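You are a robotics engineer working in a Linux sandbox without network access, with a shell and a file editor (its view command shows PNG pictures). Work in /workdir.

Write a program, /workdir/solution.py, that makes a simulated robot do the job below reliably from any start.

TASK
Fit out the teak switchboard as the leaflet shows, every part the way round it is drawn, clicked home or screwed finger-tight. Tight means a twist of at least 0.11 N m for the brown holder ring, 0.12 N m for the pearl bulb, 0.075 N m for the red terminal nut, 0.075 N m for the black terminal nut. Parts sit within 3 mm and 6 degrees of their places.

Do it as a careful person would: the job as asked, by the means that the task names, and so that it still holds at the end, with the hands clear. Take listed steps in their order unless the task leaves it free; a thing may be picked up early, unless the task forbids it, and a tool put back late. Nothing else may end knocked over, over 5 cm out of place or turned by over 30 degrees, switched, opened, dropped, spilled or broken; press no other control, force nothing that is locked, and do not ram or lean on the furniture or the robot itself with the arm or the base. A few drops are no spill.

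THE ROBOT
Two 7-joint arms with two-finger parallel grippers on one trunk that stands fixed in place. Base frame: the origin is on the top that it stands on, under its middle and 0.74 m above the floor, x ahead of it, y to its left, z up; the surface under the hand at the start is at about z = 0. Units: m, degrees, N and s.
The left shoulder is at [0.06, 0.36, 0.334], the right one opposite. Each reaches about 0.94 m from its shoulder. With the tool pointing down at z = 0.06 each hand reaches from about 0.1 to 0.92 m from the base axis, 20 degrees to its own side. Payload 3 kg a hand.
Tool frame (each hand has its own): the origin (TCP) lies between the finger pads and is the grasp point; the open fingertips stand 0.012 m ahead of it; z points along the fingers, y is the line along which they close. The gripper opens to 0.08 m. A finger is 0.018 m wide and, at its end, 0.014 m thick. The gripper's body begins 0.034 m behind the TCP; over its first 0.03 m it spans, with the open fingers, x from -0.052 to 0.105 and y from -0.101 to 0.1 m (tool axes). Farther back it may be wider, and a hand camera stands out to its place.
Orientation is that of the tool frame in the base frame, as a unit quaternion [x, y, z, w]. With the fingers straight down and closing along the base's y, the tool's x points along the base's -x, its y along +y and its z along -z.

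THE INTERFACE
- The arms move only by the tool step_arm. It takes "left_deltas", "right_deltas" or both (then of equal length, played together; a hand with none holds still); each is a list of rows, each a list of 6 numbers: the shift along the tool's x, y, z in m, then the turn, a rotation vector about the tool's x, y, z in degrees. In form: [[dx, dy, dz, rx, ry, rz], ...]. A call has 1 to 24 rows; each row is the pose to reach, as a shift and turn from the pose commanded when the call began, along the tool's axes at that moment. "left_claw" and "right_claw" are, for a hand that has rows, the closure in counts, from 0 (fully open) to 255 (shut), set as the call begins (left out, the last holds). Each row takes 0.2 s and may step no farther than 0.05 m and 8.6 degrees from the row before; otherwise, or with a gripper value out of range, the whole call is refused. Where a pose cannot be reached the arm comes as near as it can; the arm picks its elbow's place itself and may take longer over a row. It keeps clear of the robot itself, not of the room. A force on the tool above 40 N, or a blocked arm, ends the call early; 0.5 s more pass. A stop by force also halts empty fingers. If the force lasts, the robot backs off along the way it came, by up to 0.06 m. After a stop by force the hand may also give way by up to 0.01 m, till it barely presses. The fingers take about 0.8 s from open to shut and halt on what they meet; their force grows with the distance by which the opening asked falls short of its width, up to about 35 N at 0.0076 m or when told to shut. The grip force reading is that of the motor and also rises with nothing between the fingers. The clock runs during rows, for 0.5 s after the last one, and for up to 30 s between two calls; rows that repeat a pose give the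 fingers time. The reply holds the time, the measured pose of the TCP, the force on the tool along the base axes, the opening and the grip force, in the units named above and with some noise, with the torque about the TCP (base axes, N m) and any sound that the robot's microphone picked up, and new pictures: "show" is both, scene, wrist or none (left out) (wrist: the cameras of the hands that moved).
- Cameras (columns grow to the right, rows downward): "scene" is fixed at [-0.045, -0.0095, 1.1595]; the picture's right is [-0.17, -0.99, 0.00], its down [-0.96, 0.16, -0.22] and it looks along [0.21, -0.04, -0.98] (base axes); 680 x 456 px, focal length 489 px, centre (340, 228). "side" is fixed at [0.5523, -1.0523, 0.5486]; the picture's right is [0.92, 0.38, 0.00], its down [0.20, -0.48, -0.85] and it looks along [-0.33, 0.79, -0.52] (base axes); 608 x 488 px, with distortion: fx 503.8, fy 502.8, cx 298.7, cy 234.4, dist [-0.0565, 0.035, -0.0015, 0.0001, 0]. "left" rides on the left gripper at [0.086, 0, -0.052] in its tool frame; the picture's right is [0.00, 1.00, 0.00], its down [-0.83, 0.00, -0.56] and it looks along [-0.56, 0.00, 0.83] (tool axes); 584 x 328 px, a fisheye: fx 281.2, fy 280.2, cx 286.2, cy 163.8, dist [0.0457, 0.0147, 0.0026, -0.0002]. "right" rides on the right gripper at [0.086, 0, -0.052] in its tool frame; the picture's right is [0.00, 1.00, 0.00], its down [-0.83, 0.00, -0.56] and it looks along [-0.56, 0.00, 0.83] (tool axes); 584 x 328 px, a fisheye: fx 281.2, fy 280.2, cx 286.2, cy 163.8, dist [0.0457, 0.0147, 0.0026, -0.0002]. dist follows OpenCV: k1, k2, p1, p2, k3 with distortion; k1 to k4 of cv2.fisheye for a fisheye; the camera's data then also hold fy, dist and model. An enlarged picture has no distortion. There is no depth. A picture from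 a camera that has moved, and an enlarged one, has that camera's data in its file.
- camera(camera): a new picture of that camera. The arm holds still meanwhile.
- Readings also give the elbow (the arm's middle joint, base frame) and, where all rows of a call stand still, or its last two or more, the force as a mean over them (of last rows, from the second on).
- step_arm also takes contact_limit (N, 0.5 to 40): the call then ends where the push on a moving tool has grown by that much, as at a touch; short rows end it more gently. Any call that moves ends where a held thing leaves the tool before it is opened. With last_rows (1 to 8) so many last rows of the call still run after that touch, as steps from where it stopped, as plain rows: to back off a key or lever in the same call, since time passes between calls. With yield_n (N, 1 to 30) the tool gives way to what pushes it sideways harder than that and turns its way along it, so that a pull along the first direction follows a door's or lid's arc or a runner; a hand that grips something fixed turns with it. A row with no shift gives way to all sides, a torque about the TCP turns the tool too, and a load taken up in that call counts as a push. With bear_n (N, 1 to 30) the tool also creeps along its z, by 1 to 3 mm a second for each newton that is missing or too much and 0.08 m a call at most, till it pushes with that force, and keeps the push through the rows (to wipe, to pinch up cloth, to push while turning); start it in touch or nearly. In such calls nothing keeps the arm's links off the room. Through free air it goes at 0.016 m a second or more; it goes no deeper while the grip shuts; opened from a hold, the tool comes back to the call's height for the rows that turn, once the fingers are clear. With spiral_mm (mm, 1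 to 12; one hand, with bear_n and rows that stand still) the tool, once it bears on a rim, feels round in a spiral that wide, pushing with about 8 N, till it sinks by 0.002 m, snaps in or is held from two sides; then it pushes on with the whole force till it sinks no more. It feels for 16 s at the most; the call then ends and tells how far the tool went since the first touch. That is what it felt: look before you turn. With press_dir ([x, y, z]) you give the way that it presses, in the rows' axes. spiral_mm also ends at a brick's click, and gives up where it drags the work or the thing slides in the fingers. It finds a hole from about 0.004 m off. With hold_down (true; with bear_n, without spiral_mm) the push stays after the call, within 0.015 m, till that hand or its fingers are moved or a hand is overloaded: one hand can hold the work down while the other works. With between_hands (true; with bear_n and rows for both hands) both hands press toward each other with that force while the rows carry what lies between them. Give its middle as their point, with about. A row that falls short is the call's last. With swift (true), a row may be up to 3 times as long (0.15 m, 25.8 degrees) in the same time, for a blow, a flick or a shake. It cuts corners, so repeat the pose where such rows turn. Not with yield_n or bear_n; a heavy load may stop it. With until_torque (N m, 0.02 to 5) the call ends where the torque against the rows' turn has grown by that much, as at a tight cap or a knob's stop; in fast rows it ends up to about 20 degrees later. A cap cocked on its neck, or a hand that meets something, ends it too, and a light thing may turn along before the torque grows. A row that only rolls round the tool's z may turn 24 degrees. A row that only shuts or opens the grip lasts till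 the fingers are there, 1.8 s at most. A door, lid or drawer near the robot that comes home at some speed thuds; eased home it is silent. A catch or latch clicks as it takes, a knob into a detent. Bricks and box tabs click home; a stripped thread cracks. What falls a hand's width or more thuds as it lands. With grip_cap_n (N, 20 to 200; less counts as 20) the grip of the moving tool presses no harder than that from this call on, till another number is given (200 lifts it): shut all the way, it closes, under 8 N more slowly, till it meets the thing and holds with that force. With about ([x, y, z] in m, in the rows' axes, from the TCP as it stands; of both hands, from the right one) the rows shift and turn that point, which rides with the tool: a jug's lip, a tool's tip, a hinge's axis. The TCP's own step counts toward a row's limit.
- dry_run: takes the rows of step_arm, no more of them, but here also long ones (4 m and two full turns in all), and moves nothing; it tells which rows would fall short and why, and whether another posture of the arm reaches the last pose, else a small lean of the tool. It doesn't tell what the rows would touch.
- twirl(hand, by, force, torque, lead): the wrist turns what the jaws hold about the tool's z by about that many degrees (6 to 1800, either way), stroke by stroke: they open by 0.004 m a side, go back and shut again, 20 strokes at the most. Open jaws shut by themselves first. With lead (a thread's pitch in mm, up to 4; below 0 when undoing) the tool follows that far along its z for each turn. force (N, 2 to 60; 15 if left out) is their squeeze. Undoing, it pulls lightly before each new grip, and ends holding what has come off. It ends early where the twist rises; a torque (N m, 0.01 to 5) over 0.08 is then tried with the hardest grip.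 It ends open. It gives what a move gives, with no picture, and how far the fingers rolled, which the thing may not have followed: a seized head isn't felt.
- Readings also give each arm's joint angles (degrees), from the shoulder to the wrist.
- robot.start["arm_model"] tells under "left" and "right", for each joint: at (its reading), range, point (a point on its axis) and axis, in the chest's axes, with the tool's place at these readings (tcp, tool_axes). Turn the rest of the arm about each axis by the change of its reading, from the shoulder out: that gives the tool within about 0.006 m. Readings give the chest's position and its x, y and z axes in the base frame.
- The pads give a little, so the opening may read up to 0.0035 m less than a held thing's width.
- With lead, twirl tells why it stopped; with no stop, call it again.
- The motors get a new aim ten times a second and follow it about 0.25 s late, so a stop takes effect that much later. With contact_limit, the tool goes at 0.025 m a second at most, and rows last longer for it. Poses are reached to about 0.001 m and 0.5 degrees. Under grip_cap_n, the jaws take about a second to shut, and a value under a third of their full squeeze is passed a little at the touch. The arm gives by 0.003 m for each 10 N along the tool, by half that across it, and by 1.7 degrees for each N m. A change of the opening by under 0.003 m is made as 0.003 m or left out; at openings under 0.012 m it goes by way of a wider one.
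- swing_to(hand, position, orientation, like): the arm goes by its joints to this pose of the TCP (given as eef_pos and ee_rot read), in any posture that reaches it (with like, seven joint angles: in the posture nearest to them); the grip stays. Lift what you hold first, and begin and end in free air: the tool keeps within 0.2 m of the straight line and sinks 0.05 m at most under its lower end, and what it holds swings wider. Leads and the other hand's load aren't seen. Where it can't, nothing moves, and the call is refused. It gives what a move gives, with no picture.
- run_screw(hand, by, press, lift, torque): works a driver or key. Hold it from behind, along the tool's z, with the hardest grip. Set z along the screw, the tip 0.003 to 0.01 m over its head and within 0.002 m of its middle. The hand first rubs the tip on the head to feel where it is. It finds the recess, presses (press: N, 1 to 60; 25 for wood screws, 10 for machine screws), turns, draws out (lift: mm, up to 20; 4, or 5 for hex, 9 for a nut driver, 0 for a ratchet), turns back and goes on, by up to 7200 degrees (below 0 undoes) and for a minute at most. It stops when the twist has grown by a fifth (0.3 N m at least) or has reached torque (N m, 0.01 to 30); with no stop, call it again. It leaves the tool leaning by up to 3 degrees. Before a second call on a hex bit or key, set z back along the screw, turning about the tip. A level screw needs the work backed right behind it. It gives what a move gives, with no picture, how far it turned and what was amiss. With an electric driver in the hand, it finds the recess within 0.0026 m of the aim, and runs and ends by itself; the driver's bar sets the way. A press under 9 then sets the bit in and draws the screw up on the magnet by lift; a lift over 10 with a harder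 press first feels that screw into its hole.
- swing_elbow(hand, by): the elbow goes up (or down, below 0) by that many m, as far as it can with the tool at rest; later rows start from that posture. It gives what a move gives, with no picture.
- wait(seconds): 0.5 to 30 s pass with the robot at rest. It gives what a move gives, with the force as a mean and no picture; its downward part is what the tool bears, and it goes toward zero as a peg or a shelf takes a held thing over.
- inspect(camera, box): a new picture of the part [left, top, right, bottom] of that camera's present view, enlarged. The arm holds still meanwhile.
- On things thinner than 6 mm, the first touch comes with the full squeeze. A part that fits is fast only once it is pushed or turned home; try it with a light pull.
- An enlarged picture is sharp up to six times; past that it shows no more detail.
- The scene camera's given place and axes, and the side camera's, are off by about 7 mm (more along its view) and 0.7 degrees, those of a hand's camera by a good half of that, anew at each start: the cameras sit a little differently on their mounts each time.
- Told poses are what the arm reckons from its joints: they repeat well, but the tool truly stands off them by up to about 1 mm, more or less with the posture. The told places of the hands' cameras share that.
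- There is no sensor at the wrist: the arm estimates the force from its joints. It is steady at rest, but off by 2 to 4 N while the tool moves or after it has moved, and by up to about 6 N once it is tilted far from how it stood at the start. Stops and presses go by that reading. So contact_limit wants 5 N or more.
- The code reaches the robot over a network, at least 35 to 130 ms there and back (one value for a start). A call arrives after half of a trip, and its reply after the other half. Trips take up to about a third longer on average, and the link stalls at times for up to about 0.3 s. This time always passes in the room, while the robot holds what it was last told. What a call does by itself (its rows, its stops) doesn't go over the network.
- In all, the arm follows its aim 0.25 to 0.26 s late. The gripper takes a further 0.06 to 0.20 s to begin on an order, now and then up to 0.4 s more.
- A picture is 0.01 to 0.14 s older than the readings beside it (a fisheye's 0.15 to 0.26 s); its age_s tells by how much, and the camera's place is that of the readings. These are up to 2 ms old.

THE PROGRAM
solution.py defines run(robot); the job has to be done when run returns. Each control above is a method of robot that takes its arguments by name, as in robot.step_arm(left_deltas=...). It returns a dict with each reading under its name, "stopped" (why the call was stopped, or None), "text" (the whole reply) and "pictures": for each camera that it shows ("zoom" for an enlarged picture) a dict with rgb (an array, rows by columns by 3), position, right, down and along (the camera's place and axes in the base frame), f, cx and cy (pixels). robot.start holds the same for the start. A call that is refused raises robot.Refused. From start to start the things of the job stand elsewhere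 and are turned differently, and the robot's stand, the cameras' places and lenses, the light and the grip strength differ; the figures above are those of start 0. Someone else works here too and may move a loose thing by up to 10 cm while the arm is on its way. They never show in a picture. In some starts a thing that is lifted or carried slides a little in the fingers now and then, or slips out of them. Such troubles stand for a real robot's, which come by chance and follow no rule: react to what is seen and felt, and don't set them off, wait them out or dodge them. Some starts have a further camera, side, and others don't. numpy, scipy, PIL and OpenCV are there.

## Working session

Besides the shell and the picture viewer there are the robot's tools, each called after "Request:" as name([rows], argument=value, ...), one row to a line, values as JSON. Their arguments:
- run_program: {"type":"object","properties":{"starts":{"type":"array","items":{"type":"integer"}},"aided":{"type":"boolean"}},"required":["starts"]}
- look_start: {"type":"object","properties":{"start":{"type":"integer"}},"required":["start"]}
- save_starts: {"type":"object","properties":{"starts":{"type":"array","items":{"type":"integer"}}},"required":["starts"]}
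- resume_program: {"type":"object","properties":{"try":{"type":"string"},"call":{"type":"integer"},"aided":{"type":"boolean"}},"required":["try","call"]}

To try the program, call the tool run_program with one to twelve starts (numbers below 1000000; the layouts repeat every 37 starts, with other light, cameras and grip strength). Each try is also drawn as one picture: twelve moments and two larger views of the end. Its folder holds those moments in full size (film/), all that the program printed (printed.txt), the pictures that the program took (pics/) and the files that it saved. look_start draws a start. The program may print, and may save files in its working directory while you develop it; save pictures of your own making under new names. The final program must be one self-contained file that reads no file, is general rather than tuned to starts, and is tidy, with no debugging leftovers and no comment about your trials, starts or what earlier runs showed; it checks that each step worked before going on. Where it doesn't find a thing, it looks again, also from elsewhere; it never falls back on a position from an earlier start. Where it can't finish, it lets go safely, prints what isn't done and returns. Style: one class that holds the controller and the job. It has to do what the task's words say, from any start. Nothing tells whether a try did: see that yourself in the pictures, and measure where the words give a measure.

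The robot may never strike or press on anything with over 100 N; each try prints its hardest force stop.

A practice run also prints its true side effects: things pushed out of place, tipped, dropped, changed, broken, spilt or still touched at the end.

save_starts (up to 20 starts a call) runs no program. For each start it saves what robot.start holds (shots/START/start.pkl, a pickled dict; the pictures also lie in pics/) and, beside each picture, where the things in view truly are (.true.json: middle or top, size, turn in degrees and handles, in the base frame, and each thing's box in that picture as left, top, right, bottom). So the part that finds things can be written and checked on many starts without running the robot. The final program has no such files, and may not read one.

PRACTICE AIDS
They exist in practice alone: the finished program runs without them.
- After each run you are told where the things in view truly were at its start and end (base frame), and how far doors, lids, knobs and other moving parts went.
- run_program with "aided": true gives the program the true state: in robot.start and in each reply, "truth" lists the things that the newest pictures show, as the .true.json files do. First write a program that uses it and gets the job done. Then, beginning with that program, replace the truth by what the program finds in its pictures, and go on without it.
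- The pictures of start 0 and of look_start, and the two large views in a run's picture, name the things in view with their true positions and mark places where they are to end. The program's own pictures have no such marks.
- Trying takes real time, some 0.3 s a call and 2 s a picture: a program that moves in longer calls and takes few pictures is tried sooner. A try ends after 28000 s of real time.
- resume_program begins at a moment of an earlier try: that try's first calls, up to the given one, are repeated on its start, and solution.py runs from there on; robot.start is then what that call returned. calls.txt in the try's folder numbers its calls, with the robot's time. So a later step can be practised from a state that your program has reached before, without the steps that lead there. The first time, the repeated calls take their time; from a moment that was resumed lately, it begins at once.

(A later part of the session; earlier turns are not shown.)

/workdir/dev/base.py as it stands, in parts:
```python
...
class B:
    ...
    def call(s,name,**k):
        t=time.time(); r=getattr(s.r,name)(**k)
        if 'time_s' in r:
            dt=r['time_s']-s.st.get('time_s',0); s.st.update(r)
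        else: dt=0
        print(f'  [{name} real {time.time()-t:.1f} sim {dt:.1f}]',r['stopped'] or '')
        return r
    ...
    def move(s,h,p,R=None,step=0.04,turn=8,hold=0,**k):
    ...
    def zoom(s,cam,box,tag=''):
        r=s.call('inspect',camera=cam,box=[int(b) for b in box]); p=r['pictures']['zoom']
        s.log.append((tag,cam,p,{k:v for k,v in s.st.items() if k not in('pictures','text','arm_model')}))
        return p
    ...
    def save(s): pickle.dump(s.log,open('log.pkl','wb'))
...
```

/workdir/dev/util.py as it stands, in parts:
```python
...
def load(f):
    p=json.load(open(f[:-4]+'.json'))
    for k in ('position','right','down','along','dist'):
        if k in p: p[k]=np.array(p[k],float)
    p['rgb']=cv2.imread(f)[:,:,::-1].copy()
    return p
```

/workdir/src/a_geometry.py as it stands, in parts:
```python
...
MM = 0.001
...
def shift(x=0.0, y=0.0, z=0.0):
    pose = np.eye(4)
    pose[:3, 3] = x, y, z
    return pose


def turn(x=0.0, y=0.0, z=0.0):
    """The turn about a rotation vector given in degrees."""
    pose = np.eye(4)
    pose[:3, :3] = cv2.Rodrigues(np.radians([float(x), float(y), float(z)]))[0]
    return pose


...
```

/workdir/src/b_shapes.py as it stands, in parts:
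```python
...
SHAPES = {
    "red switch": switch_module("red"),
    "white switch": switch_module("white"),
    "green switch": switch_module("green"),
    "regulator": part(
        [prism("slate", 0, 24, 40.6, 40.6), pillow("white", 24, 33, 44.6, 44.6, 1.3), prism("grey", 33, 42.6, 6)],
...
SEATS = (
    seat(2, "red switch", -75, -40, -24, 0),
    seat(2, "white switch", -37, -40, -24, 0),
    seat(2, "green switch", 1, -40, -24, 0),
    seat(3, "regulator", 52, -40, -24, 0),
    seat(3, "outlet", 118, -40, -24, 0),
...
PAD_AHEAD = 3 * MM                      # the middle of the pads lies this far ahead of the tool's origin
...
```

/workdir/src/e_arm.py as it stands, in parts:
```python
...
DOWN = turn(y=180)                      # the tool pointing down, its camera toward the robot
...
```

```bash
cd /workdir && cat src/c_edges.py src/e_arm.py dev/base.py dev/util.py dev/ov.py mont.py
```

```text
# ---------------------------------------------------------------- fitting shapes to edges

def picture_pose(picture):
    """The pose of a camera as the robot tells it."""
    u, _, vt = np.linalg.svd(np.column_stack([picture["right"], picture["down"], picture["along"]]))
    pose = shift(*picture["position"])
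    pose[:3, :3] = u @ vt
    return pose


def make_view(picture):
    """A picture without distortion, ready for measuring in."""
    rgb = cv2.GaussianBlur(np.asarray(picture["rgb"], np.float32), (0, 0), 0.8)
    told = picture_pose(picture)
    return Record(rgb=rgb, f=picture["f"], centre=np.array([picture["cx"], picture["cy"]]) - 0.5,
                  size=np.array(rgb.shape[1::-1]), told=told, pose=told, blockers=[])


def project(view, points):
    """Pixels of points that are given in the camera's frame."""
    return points[..., :2] / np.maximum(points[..., 2:], 1e-3) * view.f + view.centre


def sample(image, pixels):
    pixels = np.asarray(pixels, np.float32)
    return cv2.remap(image, pixels[..., 0], pixels[..., 1], cv2.INTER_LINEAR, borderMode=cv2.BORDER_REPLICATE)


def hidden(points, eye, body, grow=-0.15 * MM):
    """Which points a convex body hides from the eye, all in the body's frame."""
    rays = eye - points
    along = np.clip(((body.middle - points) * rays).sum(1) / (rays * rays).sum(1), 0, 1)
    near = np.linalg.norm(points + along[:, None] * rays - body.middle, axis=1) < body.radius + 2 * max(grow, 0)
    outside = points[near] @ body.planes[:, :3].T + body.planes[:, 3] - grow
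    slope = rays[near] @ body.planes[:, :3].T
    slope[np.abs(slope) < 1e-12] = 1e-12
    crossing = -outside / slope
    near[near] = np.where(slope < 0, crossing, 0).max(1, initial=0) < np.where(slope > 0, crossing, 1).min(1, initial=1)
    return near


def beads(corners, spacing):
    """Evenly spaced points on a closed polygon, and its direction at each."""
    sides = np.roll(corners, -1, 0) - corners
    lengths = np.linalg.norm(sides, axis=1)
    ends = np.cumsum(lengths)
    count = max(8, int(ends[-1] / spacing))
    way = (np.arange(count) + 0.5) * ends[-1] / count
    side = np.searchsorted(ends, way)
    direction = unit(sides[side])
    return corners[side] + direction * (way - ends[side] + lengths[side])[:, None], direction


def outline(view, form, seen, spacing):
    """Visible edge points of a shape whose pose in the camera's frame is `seen`.

    Returns the points in the shape's frame, their pixels and the edges' normals in the picture.
    """
    eye = inverse(seen)[:3, 3]
    loops = [spot.corners for spot in form.marks if unit(eye - spot.corners[0])[2] > 0.15]
    for body in form.solids:
        if body.colour:
            pixels = project(view, carry(seen, body.corners)).astype(np.float32)
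            loops.append(body.corners[cv2.convexHull(pixels, returnPoints=False)[:, 0]])
    points, directions = map(np.vstack, zip(*(beads(loop, spacing) for loop in loops)))
    ahead = carry(seen, points)
    pixels = project(view, ahead)
    keep = (pixels > 3).all(1) & (pixels < view.size - 4).all(1) & (ahead[:, 2] > 0.02)
    for body in form.solids:
        keep[keep] = ~hidden(points[keep], eye, body)
    for body, pose in view.blockers:
        back = inverse(pose)
        keep[keep] = ~hidden(carry(back, ahead[keep]), back[:3, 3], body, grow=1.0 * MM)
    along = unit(project(view, carry(seen, points + 1e-4 * directions)) - pixels)
    return points[keep], pixels[keep], np.column_stack([along[keep, 1], -along[keep, 0]])


def find_edges(view, pixels, normals, reach):
    """The offset along each normal of the likeliest edge within reach, and its contrast."""
    steps = np.arange(-np.ceil(reach) - 2, np.ceil(reach) + 3)
    line = pixels[:, None] + steps[None, :, None] * normals[:, None]
    beside = normals[:, None, ::-1] * (1, -1)
    profile = sum(sample(view.rgb, line + side * beside) for side in (-2, 0, 2)) / 3
    slope = np.linalg.norm(profile[:, 2:] - profile[:, :-2], axis=2)
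    contrast = slope / (profile[:, 1:-1].mean(2) + 40)
    peak = (slope[:, 1:-1] >= slope[:, :-2]) & (slope[:, 1:-1] > slope[:, 2:])
    merit = peak * np.sqrt(np.minimum(contrast[:, 1:-1], 0.6)) * np.exp(-0.5 * (steps[2:-2] / reach) ** 2)
    best = merit.argmax(1) + 1
    rows = np.arange(len(best))
    before, top, after = (slope[rows, best + k] for k in (-1, 0, 1))
    fraction = np.clip(0.5 * (before - after) / np.minimum(before - 2 * top + after, -1e-6), -0.5, 0.5)
    return steps[best + 1] + fraction, contrast[rows, best] * (merit.max(1) > 0)


def fit_edges(views, form, place, spreads, reaches, spacing=1.2 * MM, start=None):
    """Adjust the numbers of `place` until the shape's edges lie on those of the pictures.

    place(numbers, view) is the shape's pose in that camera's frame; spreads say how far each
    number may plausibly be from zero. Returns the numbers and the share of edge points that fit.
    """
    spreads = np.asarray(spreads, float)
    numbers = np.zeros(len(spreads)) if start is None else np.array(start, float)
    support = 0.0
    for reach in reaches:
        matches = []
        for view in views:
            seen = place(numbers, view)
            points, pixels, normals = outline(view, form, seen, spacing)
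            if len(points):
                span = max(2.0, reach * view.f / np.median(carry(seen, points)[:, 2]))
                offsets, contrast = find_edges(view, pixels, normals, span)
                matches.append(Record(view=view, points=points, normals=normals, contrast=contrast,
                                      goals=pixels + offsets[:, None] * normals, span=np.full(len(points), span)))
        if sum(len(match.points) for match in matches) < 12:
            return numbers, 0.0

        def misfit(trial):
            return np.concatenate([
                ((project(m.view, carry(place(trial, m.view), m.points)) - m.goals) * m.normals).sum(1)
                for m in matches])

        contrast = np.concatenate([match.contrast for match in matches])
        span = np.concatenate([match.span for match in matches])
        errors = misfit(numbers)
        slopes = np.column_stack([(misfit(numbers + 1e-3 * step) - errors) / 1e-3 for step in np.diag(spreads)])
        change = np.zeros(len(spreads))
        for scale in (0.6, 0.4, 0.3, 0.25):
            weights = np.clip(contrast / 0.15, 0, 1) ** 2 / (1 + ((errors + slopes @ change) / (scale * span)) ** 2) ** 2
            weighted = slopes.T * (weights / span ** 2)
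            change = -np.linalg.solve(weighted @ slopes + np.eye(len(spreads)), weighted @ errors + numbers / spreads)
        numbers = numbers + change * spreads
        support = np.mean((np.abs(errors + slopes @ change) < 0.5 * span) * np.clip((contrast - 0.03) / 0.05, 0, 1))
    return numbers, support
# ---------------------------------------------------------------- the arms

DOWN = turn(y=180)                      # the tool pointing down, its camera toward the robot


def read_arm(model, chest):
    """An arm's joints in the base frame."""
    tool = shift(*(np.array(model["tcp"]) + chest))
    tool[:3, :3] = np.array(model["tool_axes"]).T
    points = np.array(model["point"]) + chest
    return Record(at=np.array(model["at"]), limits=np.array(model["range"]), points=points,
                  axes=unit(model["axis"]), tool=tool, shoulder=points[0], sense=np.sign(model["axis"][0][2]))


def forward(arm, joints):
    """Tool poses, joint points and joint axes for rows of joint angles."""
    angles = np.radians(np.atleast_2d(joints) - arm.at)
    chain = np.tile(np.eye(4), (len(angles), 1, 1))
    points, axes = [], []
    for point, axis, angle in zip(arm.points, arm.axes, angles.T):
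        points.append(chain[:, :3, :3] @ point + chain[:, :3, 3])
        axes.append(chain[:, :3, :3] @ axis)
        cross = np.cross(np.eye(3), axis)
        link = np.tile(np.eye(4), (len(angles), 1, 1))
        link[:, :3, :3] += np.sin(angle)[:, None, None] * cross + (1 - np.cos(angle))[:, None, None] * (cross @ cross)
        link[:, :3, 3] = point - link[:, :3, :3] @ point
        chain = chain @ link
    return chain @ arm.tool, np.stack(points, 1), np.stack(axes, 1)


def solve_arm(arm, tools, seed=None):
    """Joint angles with the elbow up for each tool pose, and whether they reach it."""
    tools = np.asarray(tools).reshape(-1, 4, 4)
    if seed is None:
        flange = tools[:, :3, 3] - 0.2 * tools[:, :3, 2] - arm.shoulder
        azimuth = np.degrees(np.arctan2(flange[:, 1], flange[:, 0]))
        roll = np.degrees(np.arctan2(-tools[:, 0, 1] - tools[:, 1, 0], tools[:, 1, 1] - tools[:, 0, 0]))
        joints = np.tile([0.0, 20.0, 0.0, 125.0, 0.0, 40.0, 0.0], (len(tools), 1))
        middle = arm.limits[6].mean()
        joints[:, 0] = arm.sense * azimuth
        joints[:, 6] = middle + wrap(arm.sense * (azimuth - roll) - middle)
    else:
        joints = np.tile(np.asarray(seed, float), (len(tools), 1))
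    for step in range(16):
        reached, points, axes = forward(arm, joints)
        error = np.hstack([tools[:, :3, 3] - reached[:, :3, 3],
                           0.15 * np.cross(reached[:, :3, :3], tools[:, :3, :3], axis=1).sum(2)])
        slopes = np.concatenate([np.cross(axes, reached[:, None, :3, 3] - points), 0.3 * axes], 2)
        upright = np.diag([0, 0, 0.004, 0, 0.001, 0, 0]) * (step < 11)
        pull = slopes @ error[:, :, None] - (np.radians(joints) @ upright)[:, :, None]
        change = np.degrees(np.linalg.solve(slopes @ slopes.transpose(0, 2, 1) + upright + 1e-4 * np.eye(7), pull))[..., 0]
        change *= 25 / np.maximum(25, np.abs(change).max(1, keepdims=True))
        joints = np.clip(joints + change, *arm.limits.T)
    return joints, np.linalg.norm(error, axis=1) < 1 * MM
import numpy as np, cv2, pickle, time, os
from scipy.spatial.transform import Rotation as Rot
def rz(a): return Rot.from_euler('z',a,degrees=True).as_matrix()
def ry(a): return Rot.from_euler('y',a,degrees=True).as_matrix()
def rx(a): return Rot.from_euler('x',a,degrees=True).as_matrix()
def proj(p,X):
    d=np.array(X)-p['position']
    x,y,z=d@p['right'],d@p['down'],d@p['along']
    if p.get('model')=='fisheye':
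        r=np.hypot(x,y); t=np.arctan2(r,z); k=p['dist']; t=t*(1+k[0]*t**2+k[1]*t**4+k[2]*t**6+k[3]*t**8)
        x,y=x/(r+1e-12)*t,y/(r+1e-12)*t
    else:
        x=x/z;y=y/z
    if p.get('model')=='radial':
        k=p['dist']; r=x*x+y*y; s=1+k[0]*r+k[1]*r*r; x*=s;y*=s
    return p['cx']+p['f']*x,p['cy']+p.get('fy',p['f'])*y,z
class B:
    def __init__(s,robot):
        s.r=robot; s.st=dict(robot.start); s.log=[]; s.t0=time.time()
    def call(s,name,**k):
        t=time.time(); r=getattr(s.r,name)(**k)
        if 'time_s' in r:
            dt=r['time_s']-s.st.get('time_s',0); s.st.update(r)
        else: dt=0
        print(f'  [{name} real {time.time()-t:.1f} sim {dt:.1f}]',r['stopped'] or '')
        return r
    def pose(s,h): return np.array(s.st[h+'_eef_pos']),Rot.from_quat(s.st[h+'_ee_rot']).as_matrix()
    def move(s,h,p,R=None,step=0.04,turn=8,hold=0,**k):
        while True:
            p0,R0=s.pose(h)
            if R is None: R=R0
            d=R0.T@(np.array(p)-p0); w=Rot.from_matrix(R0.T@R).as_rotvec(degrees=True)
            n=int(max(np.linalg.norm(d)/step,np.linalg.norm(w)/turn))+1
            rows=[list(np.r_[d,w]*min(i+1,n)/n) for i in range(n+hold)]
            r=s.call('step_arm',**{h+'_deltas':rows[:24]},**k)
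            if n<=24 or r['stopped']: break
        p1,R1=s.pose(h)
        print(h,'at',p1,'err mm',np.round((p1-p)*1e3,1),np.round(Rot.from_matrix(R1@R.T).as_rotvec(degrees=True),2),s.st[h+'_joint angles'],'F',s.st[h+'_wrist_force'])
        return r
    def zoom(s,cam,box,tag=''):
        r=s.call('inspect',camera=cam,box=[int(b) for b in box]); p=r['pictures']['zoom']
        s.log.append((tag,cam,p,{k:v for k,v in s.st.items() if k not in('pictures','text','arm_model')}))
        return p
    def hzoom(s,h,X,z,tag=''):
        p,R=s.pose(h)
        c=dict(position=p+R@[0.086,0,-0.052],right=R[:,1],down=R@[-0.8266,0,-0.5628],along=R@[-0.5628,0,0.8266],f=281.2,cx=286.2,cy=163.8,model='fisheye',dist=[0.0457,0.0147,0.0026,-0.0002])
        u,v,_=proj(c,X)
        return s.zoom(h,np.clip([u-292/z,v-164/z,u+292/z,v+164/z],0,[584,328,584,328]),tag)
    def view(s,h,X,dist,R,**k):
        al=R@[-0.5628,0,0.8266]
        return s.move(h,np.array(X)-al*dist-R@[0.086,0,-0.052],R,hold=2,**k)
    def save(s): pickle.dump(s.log,open('log.pkl','wb'))
    def T(s,h):
        p,R=s.pose(h); T=np.eye(4); T[:3,:3]=R; T[:3,3]=p; return T
    def arm(s,h): return read_arm(s.r.start['arm_model'][h],np.array([0,0,0.334]))
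    def swing(s,h,T):
        q,ok=solve_arm(s.arm(h),T)
        try: r=s.call('swing_to',hand=h,position=list(T[:3,3]),orientation=list(Rot.from_matrix(T[:3,:3]).as_quat()),like=list(q[0]))
        except s.r.Refused as e:
            print('REFUSED',e,q.round(),ok); return None
        E=inverse(T)@s.T(h)
        print(h,'swung',T[:3,3].round(3),ok,q[0].round(),s.st[h+'_joint angles'],(E[:3,3]*1e3).round(1),rotation_vector(E).round(2))
        return r
    def viewT(s,X,dist,R):
        T=np.eye(4); T[:3,:3]=R; T[:3,3]=np.array(X)-R@[-0.5628,0,0.8266]*dist-R@[0.086,0,-0.052]; return T
import json, cv2, numpy as np, glob, pickle
def load(f):
    p=json.load(open(f[:-4]+'.json'))
    for k in ('position','right','down','along','dist'):
        if k in p: p[k]=np.array(p[k],float)
    p['rgb']=cv2.imread(f)[:,:,::-1].copy()
    return p
def draw(v,items,scale=1.0,sp=3*MM):
    im=cv2.resize(np.clip(v.rgb,0,255).astype('u1'),None,fx=scale,fy=scale,interpolation=cv2.INTER_CUBIC)
    for F,P in items:
        _,px,_=outline(v,F,inverse(v.pose)@P,sp)
        for q in (px+.5)*scale-.5: cv2.circle(im,tuple((q*16).astype(int)),9,(255,0,255),-1,cv2.LINE_AA,4)
    return im[:,:,::-1].copy()
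def vis(solids):
    import copy
    s=[copy.copy(b) for b in solids]
    for b in s: b.colour='c'
    return shape(s)
import sys, cv2, numpy as np
def mont(files,cols,out,scale=1.0,labels=None):
    ims=[cv2.imread(f) if isinstance(f,str) else f for f in files]
    ims=[cv2.resize(i,None,fx=scale,fy=scale,interpolation=cv2.INTER_AREA if scale<1 else cv2.INTER_CUBIC) for i in ims]
    h=max(i.shape[0] for i in ims); w=max(i.shape[1] for i in ims)
    rows=(len(ims)+cols-1)//cols
    M=np.zeros((rows*h,cols*w,3),np.uint8)
    for k,i in enumerate(ims):
        M[k//cols*h:k//cols*h+i.shape[0],k%cols*w:k%cols*w+i.shape[1]]=i
        if labels: cv2.putText(M,str(labels[k]),(k%cols*w+3,k//cols*h+14),0,0.5,(0,255,255),1)
    cv2.imwrite(out,M)
if __name__=='__main__':
    mont(sys.argv[4:],int(sys.argv[2]),sys.argv[1],float(sys.argv[3]),[f.split('/')[-1][:-4] for f in sys.argv[4:]])
```

View /workdir/start0/pics/000_scene.png

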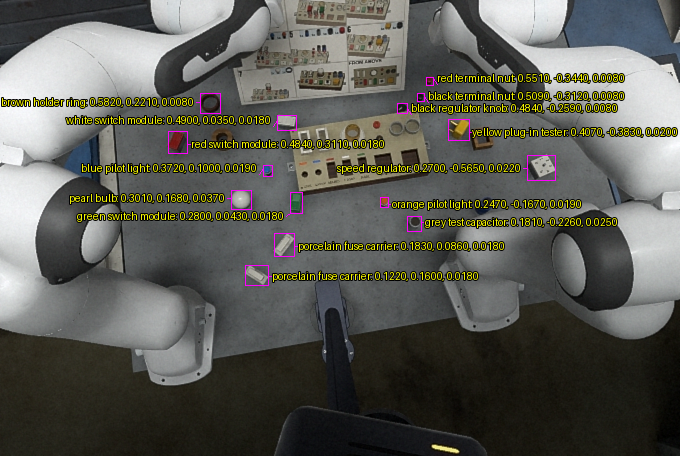

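View /workdir/start0/pics/000_side.png

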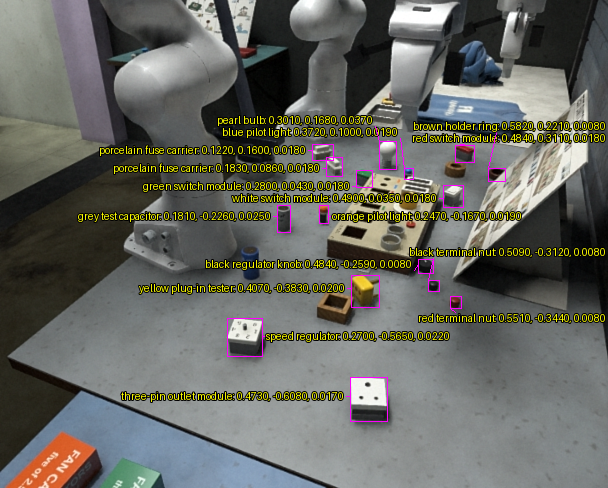

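```bash
cd /workdir && ls shots/0 shots/0/pics && cat shots/0/pics/*scene*.true.json | head -c 3000; echo; cat dev/layouts.py; cat dev/fitboard.py; ls runs runs/008_start6 v
```

```text
shots/0:
pics
start.pkl

shots/0/pics:
000_left.json
000_left.png
000_left.true.json
000_right.json
000_right.png
000_right.true.json
000_scene.json
000_scene.png
000_scene.true.json
000_side.json
000_side.png
000_side.true.json
{"time_s": 0.0, "things": [{"name": "red switch module", "centre": [0.484, 0.311, 0.018], "size": [0.025, 0.045, 0.035], "yaw": 61.0, "tilt": 0, "foot_top_z": [0.0, 0.035], "box": [168, 131, 187, 153]}, {"name": "white switch module", "centre": [0.49, 0.035, 0.018], "size": [0.025, 0.045, 0.035], "yaw": 162.0, "tilt": 0, "foot_top_z": [0.0, 0.035], "box": [277, 115, 296, 130]}, {"name": "green switch module", "centre": [0.28, 0.043, 0.018], "size": [0.025, 0.045, 0.035], "yaw": 74.0, "tilt": 0, "foot_top_z": [0.0, 0.035], "box": [290, 192, 302, 213]}, {"name": "speed regulator", "centre": [0.27, -0.565, 0.022], "size": [0.045, 0.045, 0.043], "yaw": -166.0, "tilt": 0, "foot_top_z": [0.0, 0.043], "box": [527, 155, 555, 180]}, {"name": "black regulator knob", "centre": [0.484, -0.259, 0.008], "size": [0.024, 0.024, 0.016], "yaw": 27.0, "tilt": 0, "foot_top_z": [0.0, 0.017], "box": [397, 103, 407, 113]}, {"name": "three-pin outlet module", "centre": [0.473, -0.608, 0.017], "size": [0.045, 0.045, 0.033], "yaw": 19.0, "tilt": 0, "foot_top_z": [0.0, 0.033]}, {"name": "yellow plug-in tester", "centre": [0.407, -0.383, 0.02], "size": [0.04, 0.04, 0.044], "yaw": -43.0, "tilt": 90, "foot_top_z": [0.0, 0.04], "box": [448, 119, 469, 140]}, {"name": "orange pilot light", "centre": [0.247, -0.167, 0.019], "size": [0.021, 0.021, 0.038], "yaw": -25.0, "tilt": 0, "foot_top_z": [0.0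, 0.038], "box": [380, 197, 388, 207]}, {"name": "blue pilot light", "centre": [0.372, 0.1, 0.019], "size": [0.021, 0.021, 0.038], "yaw": -165.0, "tilt": 0, "foot_top_z": [0.0, 0.038], "box": [263, 165, 272, 176]}, {"name": "porcelain fuse carrier", "centre": [0.122, 0.16, 0.018], "size": [0.023, 0.054, 0.036], "yaw": 139.0, "tilt": 0, "foot_top_z": [0.0, 0.036], "box": [245, 265, 268, 285]}, {"name": "porcelain fuse carrier", "centre": [0.183, 0.086, 0.018], "size": [0.023, 0.054, 0.036], "yaw": -136.0, "tilt": 0, "foot_top_z": [0.0, 0.036], "box": [274, 233, 294, 256]}, {"name": "brown holder ring", "centre": [0.582, 0.221, 0.008], "size": [0.049, 0.049, 0.016], "yaw": -48.0, "tilt": 0, "foot_top_z": [0.0, 0.016], "box": [200, 93, 220, 113]}, {"name": "pearl bulb", "centre": [0.301, 0.168, 0.037], "size": [0.045, 0.045, 0.073], "yaw": -102.0, "tilt": 0, "foot_top_z": [0.0, 0.073], "box": [231, 190, 251, 209]}, {"name": "red terminal nut", "centre": [0.551, -0.344, 0.008], "size": [0.016, 0.016, 0.015], "yaw": 100.0, "tilt": 0, "foot_top_z": [0.0, 0.015], "box": [426, 77, 433, 85]}, {"name": "black terminal nut", "centre": [0.509, -0.312, 0.008], "size": [0.016, 0.016, 0.015], "yaw": 112.0, "tilt": 0, "foot_top_z": [0.0, 0.015], "box": [417, 93, 424, 101]}, {"name": "grey test capacitor", "centre": [0.181, -0.226, 0.025], "size": [0.027, 0.027, 0.05], "yaw": -116.0, "tilt": 0, "foot_top_z": [0.0, 0.05], "box": [407, 216, 421, 231]}]}
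import sys; sys.path[:0]=['dev','.']
from util import *; from mont import mont
exec(open('src/a_geometry.py').read()); exec(open('src/c_edges.py').read())
holes=[section(0,320,160)]+[section(0,16.2,at=(x,-40)) for x in(-141,-108)]+[section(0,21.6,41.6,at=(x,-40)) for x in(-75,-37,1)]+[section(0,41.6,41.6,at=(x,-40)) for x in(52,118)]
form=shape([prism(None,-40,0,320,160)],[mark(None,h) for h in holes])
out={};ims=[]
for s in range(40):
    v=make_view(load(f'shots/{s}/pics/000_scene.png'))
    c=0.004
    X,Y=np.meshgrid(np.arange(0,0.8,c),np.arange(-.6,.6,c))
    px=project(v,carry(inverse(v.pose),np.stack([X,Y,0*X+.041],-1))); im=sample(v.rgb,px)
    be=(np.minimum(im[...,0],im[...,1])-im[...,2])/(im.mean(2)+20); be=np.clip(be-np.median(be),0,.2).astype('f4')
    best=(-1e9,)
    for a in range(-180,180,3):
        t=np.full((101,101),-.3,'f4')
        for i,h in enumerate(holes): cv2.fillPoly(t,[((carry(turn(z=a),h)[:,:2]/c+50)*16).astype('i4')],1 if i==0 else -1.5,shift=4)
        m=cv2.filter2D(be,-1,t,borderType=cv2.BORDER_CONSTANT); k=np.unravel_index(m.argmax(),m.shape)
        best=max(best,(m.max(),a,X[k],Y[k]))
    B=shift(best[2],best[3],.041)@turn(z=best[1])
    n,sp=fit_edges([v],form,lambda n,v:inverse(v.pose)@B@shift(*n[:3])@turn(z=n[3]),[.01,.01,.01,2],[.008,.006,.004],3*MM)
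    B2=B@shift(*n[:3])@turn(z=n[3]); out[s]=B2
    print(s,B2[:3,3].round(3),round(heading(B2)),round(sp,2),end=' | ')
    X,Y=np.meshgrid(np.arange(-.66,.66,.002),np.arange(.46,-.44,-.002))
    ims.append(sample(v.rgb,project(v,carry(inverse(v.pose)@B2,np.stack([X,Y,0*X-.041],-1))))[:,:,::-1])
    ims[-1]*=100/np.median(ims[-1][300:360,200:460])
pickle.dump(out,open('dev/boards.pkl','wb'))
mont([np.clip(np.median(ims,0),0,255).astype('u1'),np.clip(np.mean(ims,0),0,255).astype('u1')],2,'v/a.png',1.4)
import sys; sys.path.insert(0,'dev')
from util import *
exec(open('src/a_geometry.py').read()); exec(open('src/c_edges.py').read())
from scipy.optimize import least_squares
fs=sorted(glob.glob('runs/006_start6/pics/*zoom.png'))[:20]+sorted(glob.glob('runs/005_start6/pics/*zoom.png'))
views=[make_view(load(f)) for f in fs]
# name: z,w,l,x,y
L=dict(plate=[0,320,160,0,0],p1=[0,16.4,None,-141,-40],p2=[0,16.4,None,-108,-40],s1=[0,21.4,41.4,-75,-40],s2=[0,21.4,41.4,-37,-40],s3=[0,21.4,41.4,1,-40],
 reg=[0,41.4,41.4,52,-40],out=[0,41.4,41.4,118,-40])
for i,x in enumerate((-141,-108,-75,-37,1)): L[f'l{i}']=[0,18,5,x,-12.5]
def sec(v): return section(v[0],v[1],v[2],None,(v[3],v[4]))
form=shape([prism(None,-40,0,320,160)],[mark(None,sec(v)) for v in L.values()])
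B0=shift(0.380,0.068,0.04)@turn(z=-90)
def Bp(n): return shift(*n[:3])@B0@turn(z=n[3])
def place(n,v): return inverse(v.told@shift(*n[4:7])@turn(*n[7:10]))@Bp(n)
n,s=fit_edges(views,form,place,[.01,.01,.01,2,.005,.005,.005,.5,.5,.5],np.array([8,8,6,4,3,2,1,1,.6])*MM,3*MM)
print(n.round(4),s,Bp(n)[:3,3])
for v in views:
    T=place(n,v)
    m,s=fit_edges([v],form,lambda m,v:T@shift(*m[:3])@turn(*m[3:]),[.001]*3+[.1]*3,[.001,.0006,.0005],2*MM)
    print((m*[1e3,1e3,1e3,1,1,1]).round(2),round(s,2)); v.seen=T@shift(*m[:3])@turn(*m[3:])
pickle.dump(n,open('dev/cal6_left.pkl','wb'))
L.update(f1o=[16,26.4,56.4,-128,36],f1i=[16,16.2,46.2,-128,36],f2o=[16,26.4,56.4,-84,36],f2i=[16,16.2,46.2,-84,36],ho=[32,38,None,-12,38],hi=[32,28,None,-12,38],hb=[3,61,None,-12,38],
 c1o=[14,33.6,None,97,36],c1i=[18,28.4,None,97,36],c2o=[14,36.6,None,137,36],c2i=[18,31.4,None,138,36],r=[5,18,None,52,56],b=[5,18,None,52,18],rt=[17,5,None,52,56],bt=[17,5,None,52,18])
def pts(v):
    if v[2] is None:
        a=np.linspace(0,2*np.pi,60,endpoint=False); P=np.c_[v[3]+v[1]/2*np.cos(a),v[4]+v[1]/2*np.sin(a),0*a+v[0]]; D=np.c_[-np.sin(a),np.cos(a),0*a]
        return P*MM,D
    c=sec(v); t=np.linspace(.1,.9,15)[:,None]
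    return np.vstack([c[i]*(1-t)+c[(i+1)%4]*t for i in range(4)]),np.vstack([unit(c[(i+1)%4]-c[i])+0*t for i in range(4)])
for k,v in L.items():
    idx=[i for i in range(5) if v[i] is not None]
    for reach in (1.5,1.5,1,1,.6,.6):
        P,D=pts(v); M=[]
        for w in views:
            if w.f<400: continue
            uv=project(w,carry(w.seen,P)); al=unit(project(w,carry(w.seen,P+1e-4*D))-uv); N=np.c_[al[:,1],-al[:,0]]
            ok=(uv>5).all(1)&(uv<578).all(1)
            o,c=find_edges(w,uv,N,max(1.5,reach*MM*w.f/carry(w.seen,P)[0,2])); ok&=c>0.1
            M.append((w,ok,uv+o[:,None]*N,N))
        def res(x):
            u=list(v)
            for i,a in zip(idx,x): u[i]=a
            P,_=pts(u)
            return np.concatenate([((project(w,carry(w.seen,P))-G)*N).sum(1)[ok] for w,ok,G,N in M])
        r=least_squares(res,[v[i] for i in idx],loss='cauchy',f_scale=reach*0.7)
        for i,a in zip(idx,r.x): v[i]=a
    print(k,[None if a is None else round(float(a),2) for a in v],np.median(abs(r.fun)).round(2),len(r.fun))
T=[]
for w in [views[i] for i in (1,2,3,13,14,15)]:
    im=cv2.resize(w.rgb.astype('u1'),None,fx=2,fy=2,interpolation=cv2.INTER_CUBIC)
    for v in L.values():
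        for q in project(w,carry(w.seen,pts(v)[0])): cv2.circle(im,tuple(((q*2+.5)*16).astype(int)),14,(255,0,255),-1,cv2.LINE_AA,4)
    T.append(im[400:1000,:,::-1])
from importlib import import_module; sys.path.insert(0,'.'); from mont import mont
mont(T[1:2]+T[3:],2,'v/a.png',0.85)
runs:
003_start6
004_start0
005_start6
006_start1
006_start2
006_start3
006_start6
007_start0
007_start6
008_start0
008_start6

runs/008_start6:
calls.txt
film
film.png
log.pkl
pics
printed.txt
solution.py

v:
a.png
m1.png
```

```bash
cd /workdir && python3 -c "
import json,pickle,numpy as np
for t in json.load(open('shots/6/pics/000_scene.true.json'))['things']: print(t['name'],t['centre'],t['yaw'],t['tilt'])
print(pickle.load(open('dev/cal6_left.pkl','rb')))
s=pickle.load(open('shots/6/start.pkl','rb')); print({k:v for k,v in s.items() if k not in('pictures','arm_model','text')})
B=pickle.load(open('dev/boards.pkl','rb'))
for k,b in B.items(): print(k,b[:2,3].round(3),round(np.degrees(np.arctan2(b[1,0],b[0,0]))),end=' | ')
"; cat runs/008_start6/calls.txt | head -20
```

```text
red switch module [0.541, 0.315, 0.018] 61.0 0
white switch module [0.506, 0.498, 0.018] 86.0 0
green switch module [0.269, 0.106, 0.018] 53.0 0
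speed regulator [0.236, -0.349, 0.022] -56.0 0
black regulator knob [0.172, 0.0, 0.008] -99.0 0
three-pin outlet module [0.413, -0.329, 0.017] 17.0 0
yellow plug-in tester [0.384, -0.397, 0.02] 86.0 90
orange pilot light [0.223, 0.227, 0.019] -15.0 0
blue pilot light [0.393, 0.488, 0.019] 26.0 0
porcelain fuse carrier [0.51, 0.239, 0.018] 120.0 0
porcelain fuse carrier [0.206, 0.29, 0.018] -5.0 0
brown holder ring [0.284, 0.49, 0.008] 175.0 0
pearl bulb [0.298, 0.248, 0.037] 150.0 1
red terminal nut [0.522, -0.275, 0.008] -60.0 0
black terminal nut [0.328, -0.328, 0.008] 152.0 0
grey test capacitor [0.229, -0.203, 0.025] -49.0 0
[-4.24768426e-04  2.54389115e-03  1.24921505e-03  4.00035662e-05
  3.31706442e-03  3.75990743e-04 -6.07213909e-05  1.10889790e-01
 -1.98487719e-01  1.10635168e-01]
{'stopped': None, 'time_s': 0.0, 'left_eef_pos': [0.5135, 0.2426, 0.3075], 'left_ee_rot': [-0.001, 1.0, 0.0, 0.0], 'left_wrist_force': [0.0, 0.0, 0.0], 'left_wrist_torque': [0.0, 0.0, 0.0], 'left_grip_width': 0.08, 'left_gripper_force': 0.1, 'left_joint angles': [7.5, -12.0, 6.7, 135.8, 1.7, 56.1, 13.3], 'left_elbow': [0.0732, 0.348, 0.66], 'right_eef_pos': [0.5416, -0.2254, 0.3307], 'right_ee_rot': [0.0, 1.0, 0.0, 0.0], 'right_wrist_force': [0.0, 0.0, 0.0], 'right_wrist_torque': [0.0, 0.0, 0.0], 'right_grip_width': 0.08, 'right_gripper_force': 0.0, 'right_joint angles': [9.9, -7.9, 5.5, 127.9, 0.9, 60.0, 15.0], 'right_elbow': [0.0961, -0.346, 0.658], 'chest position': [-0.0001, 0.0001, 0.334], 'chest axes': [[1.0, -0.0002, 0.0], [0.0002, 1.0, 0.0], [0.0, 0.0, 1.0]]}
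0 [ 0.374 -0.13 ] 90 | 1 [0.395 0.032] 90 | 2 [ 0.385 -0.137] -90 | 3 [0.387 0.165] 89 | 4 [ 0.376 -0.135] 91 | 5 [ 0.382 -0.096] 90 | 6 [0.362 0.048] -90 | 7 [ 0.382 -0.037] -90 | 8 [ 0.362 -0.028] 89 | 9 [0.385 0.067] -90 | 10 [ 0.326 -0.143] -90 | 11 [ 0.382 -0.024] -90 | 12 [ 0.365 -0.042] -90 | 13 [ 0.342 -0.176] -90 | 14 [0.371 0.064] 90 | 15 [ 0.389 -0.078] -91 | 16 [0.382 0.06 ] -90 | 17 [0.39  0.018] -90 | 18 [ 0.375 -0.126] 91 | 19 [0.376 0.065] -90 | 20 [ 0.334 -0.081] -89 | 21 [0.367 0.083] -89 | 22 [0.367 0.163] -90 | 23 [ 0.283 -0.069] -90 | 24 [ 0.334 -0.076] -90 | 25 [0.377 0.078] -90 | 26 [ 0.385 -0.127] 89 | 27 [0.37  0.075] -89 | 28 [0.392 0.018] -90 | 29 [0.389 0.077] 90 | 30 [0.383 0.062] -91 | 31 [ 0.377 -0.015] -90 | 32 [ 0.371 -0.074] 89 | 33 [ 0.364 -0.084] -90 | 34 [ 0.373 -0.111] -90 | 35 [0.386 0.063] -90 | 36 [0.358 0.075] 90 | 37 [ 0.378 -0.138] -90 | 38 [0.373 0.027] -90 | 39 [ 0.378 -0.138] -90 | 1 2.8 s swing_to
2 5.9 s swing_to
3 6.0 s inspect
4 11.4 s swing_to
5 11.5 s inspect
6 16.9 s swing_to
7 17.0 s inspect
8 22.5 s swing_to
9 22.6 s inspect
10 28.0 s swing_to
11 28.1 s inspect
12 33.5 s swing_to
13 33.6 s inspect
14 37.8 s swing_to
15 37.9 s inspect
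16 45.6 s swing_to
17 45.6 s inspect
18 53.8 s swing_to
19 53.9 s inspect
20 58.9 s swing_to
```

View /workdir/shots/6/pics/000_scene.png

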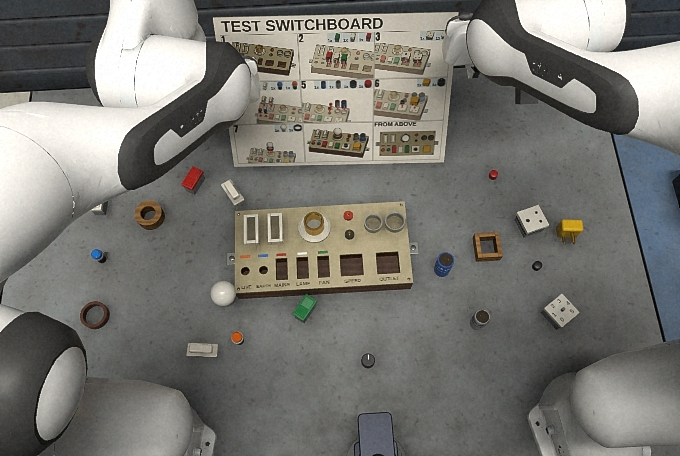

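```bash
cd /workdir && cat > dev/exp1.py <<'EOF'
P6={'red switch':(0.541,0.315,61),'green switch':(0.269,0.106,53),'regulator':(0.236,-0.349,-56),'knob':(0.172,0,-99),'outlet':(0.413,-0.329,17),
'orange pilot light':(0.223,0.227,0),'blue pilot light':(0.393,0.488,0),'fuse carrier':(0.51,0.239,120),'holder ring':(0.284,0.49,0),'bulb':(0.298,0.248,0),'red nut':(0.522,-0.275,0),
'black nut':(0.328,-0.328,0),'grey capacitor':(0.229,-0.203,-49),'white switch':(0.506,0.498,86)}
BO=shift(0.3796,0.0705,0.041)@turn(z=-90)
class E(B):
    def go(s,h,T,**k): return s.move(h,T[:3,3],T[:3,:3],**k)
    def settle(s,h,T,n=3):
        for i in range(n): s.go(h,T,hold=1)
    def claw(s,h,mm,**k):
        r=s.call('step_arm',**{h+'_deltas':[[0]*6]*2,h+'_claw':int(np.clip(round(255-mm*255/80.5),0,255))},**k)
        print('claw',mm,s.st[h+'_grip_width'],s.st[h+'_gripper_force'],s.st[h+'_wrist_force']); return r
    def snap(s,h,tag=''):
        s.zoom(h,[200,100,380,280],tag)
    def pick(s,h,kind,yaw,height=None,cap=200):
        x,y,a=P6[kind]; hold=SHAPES[kind].holds[0]; height=hold.height if height is None else height
        T=shift(x,y,height+PAD_AHEAD)@turn(z=yaw)@DOWN
        s.go(h,shift(z=0.12)@T); s.claw(h,hold.width/MM+14)
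        s.go(h,shift(z=0.03)@T); s.settle(h,shift(z=0.03)@T,1)
        s.go(h,T,step=.01,contact_limit=10,hold=1); s.claw(h,0,grip_cap_n=cap); s.snap(h)
        s.go(h,shift(z=0.14)@T); s.snap(h)
        return shift(z=height+PAD_AHEAD)
    def tell(s,r): print('TEXT',' | '.join(l for l in r['text'].split('\n') if not any(w in l for w in('joint','elbow','chest','ee_rot'))))
    def put(s,h,kind,G,yaw,bear=15,**k):
        st=[x for x in SEATS if x.kind==kind][0]
        T=shift(*(BO@st.pose)[:3,3])@G@turn(z=yaw)@DOWN
        print('seat z',T[2,3],'mouth',T[2,3]+st.depth)
        s.go(h,shift(z=st.depth+.07)@T); s.go(h,shift(z=st.depth+.004)@T); s.settle(h,shift(z=st.depth+.004)@T); s.snap(h)
        r=s.go(h,shift(z=-.008)@T,step=.004,contact_limit=7,hold=2); s.tell(r); s.snap(h)
        return T
    def bear(s,h,n,rows=6,**k):
        r=s.call('step_arm',**{h+'_deltas':[[0]*6]*rows},bear_n=n,**k); s.tell(r); s.snap(h)
    def leave(s,h,w):
        s.claw(h,w); s.go(h,shift(z=.1)@s.T(h)); s.snap(h)
def run(robot):
    s=E(robot); n=int(os.getcwd().split('start')[-1])
    if n==6:
        h='left'
        G=s.pick(h,'red switch',61); T=s.put(h,'red switch',G,-90); s.bear(h,15); s.bear(h,28); s.leave(h,52)
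        G=s.pick(h,'blue pilot light',0); T=s.put(h,'blue pilot light',G,-90); s.bear(h,15); s.bear(h,28); s.leave(h,28)
        G=s.pick(h,'fuse carrier',-60); T=s.put(h,'fuse carrier',G,-90); s.bear(h,15); s.bear(h,28); s.leave(h,20)
    if n==43:
        h='right'
        G=s.pick(h,'red nut',0); T=s.put(h,'red nut',G,90)
        for i in range(3):
            r=s.call('twirl',hand=h,by=720,force=15,torque=0.11,lead=1.0); s.tell(r); s.snap(h)
        s.leave(h,26)
    if n==80:
        h='left'
        G=s.pick(h,'holder ring',0); T=s.put(h,'holder ring',G,0)
        for i in range(3):
            r=s.call('twirl',hand=h,by=540,force=15,torque=0.15,lead=2.0); s.tell(r); s.snap(h)
        s.leave(h,58)
    if n==117:
        h='left'
        G=s.pick(h,'bulb',0,cap=20); T=s.put(h,'bulb',G,0)
        for i in range(3):
            r=s.call('twirl',hand=h,by=540,force=15,torque=0.16,lead=3.6); s.tell(r); s.snap(h)
        s.leave(h,58)
    s.call('camera',camera='scene')
    s.save()
EOF
cat src/a_geometry.py src/b_shapes.py src/e_arm.py dev/base.py dev/exp1.py > solution.py
```

```text
(no output)
```

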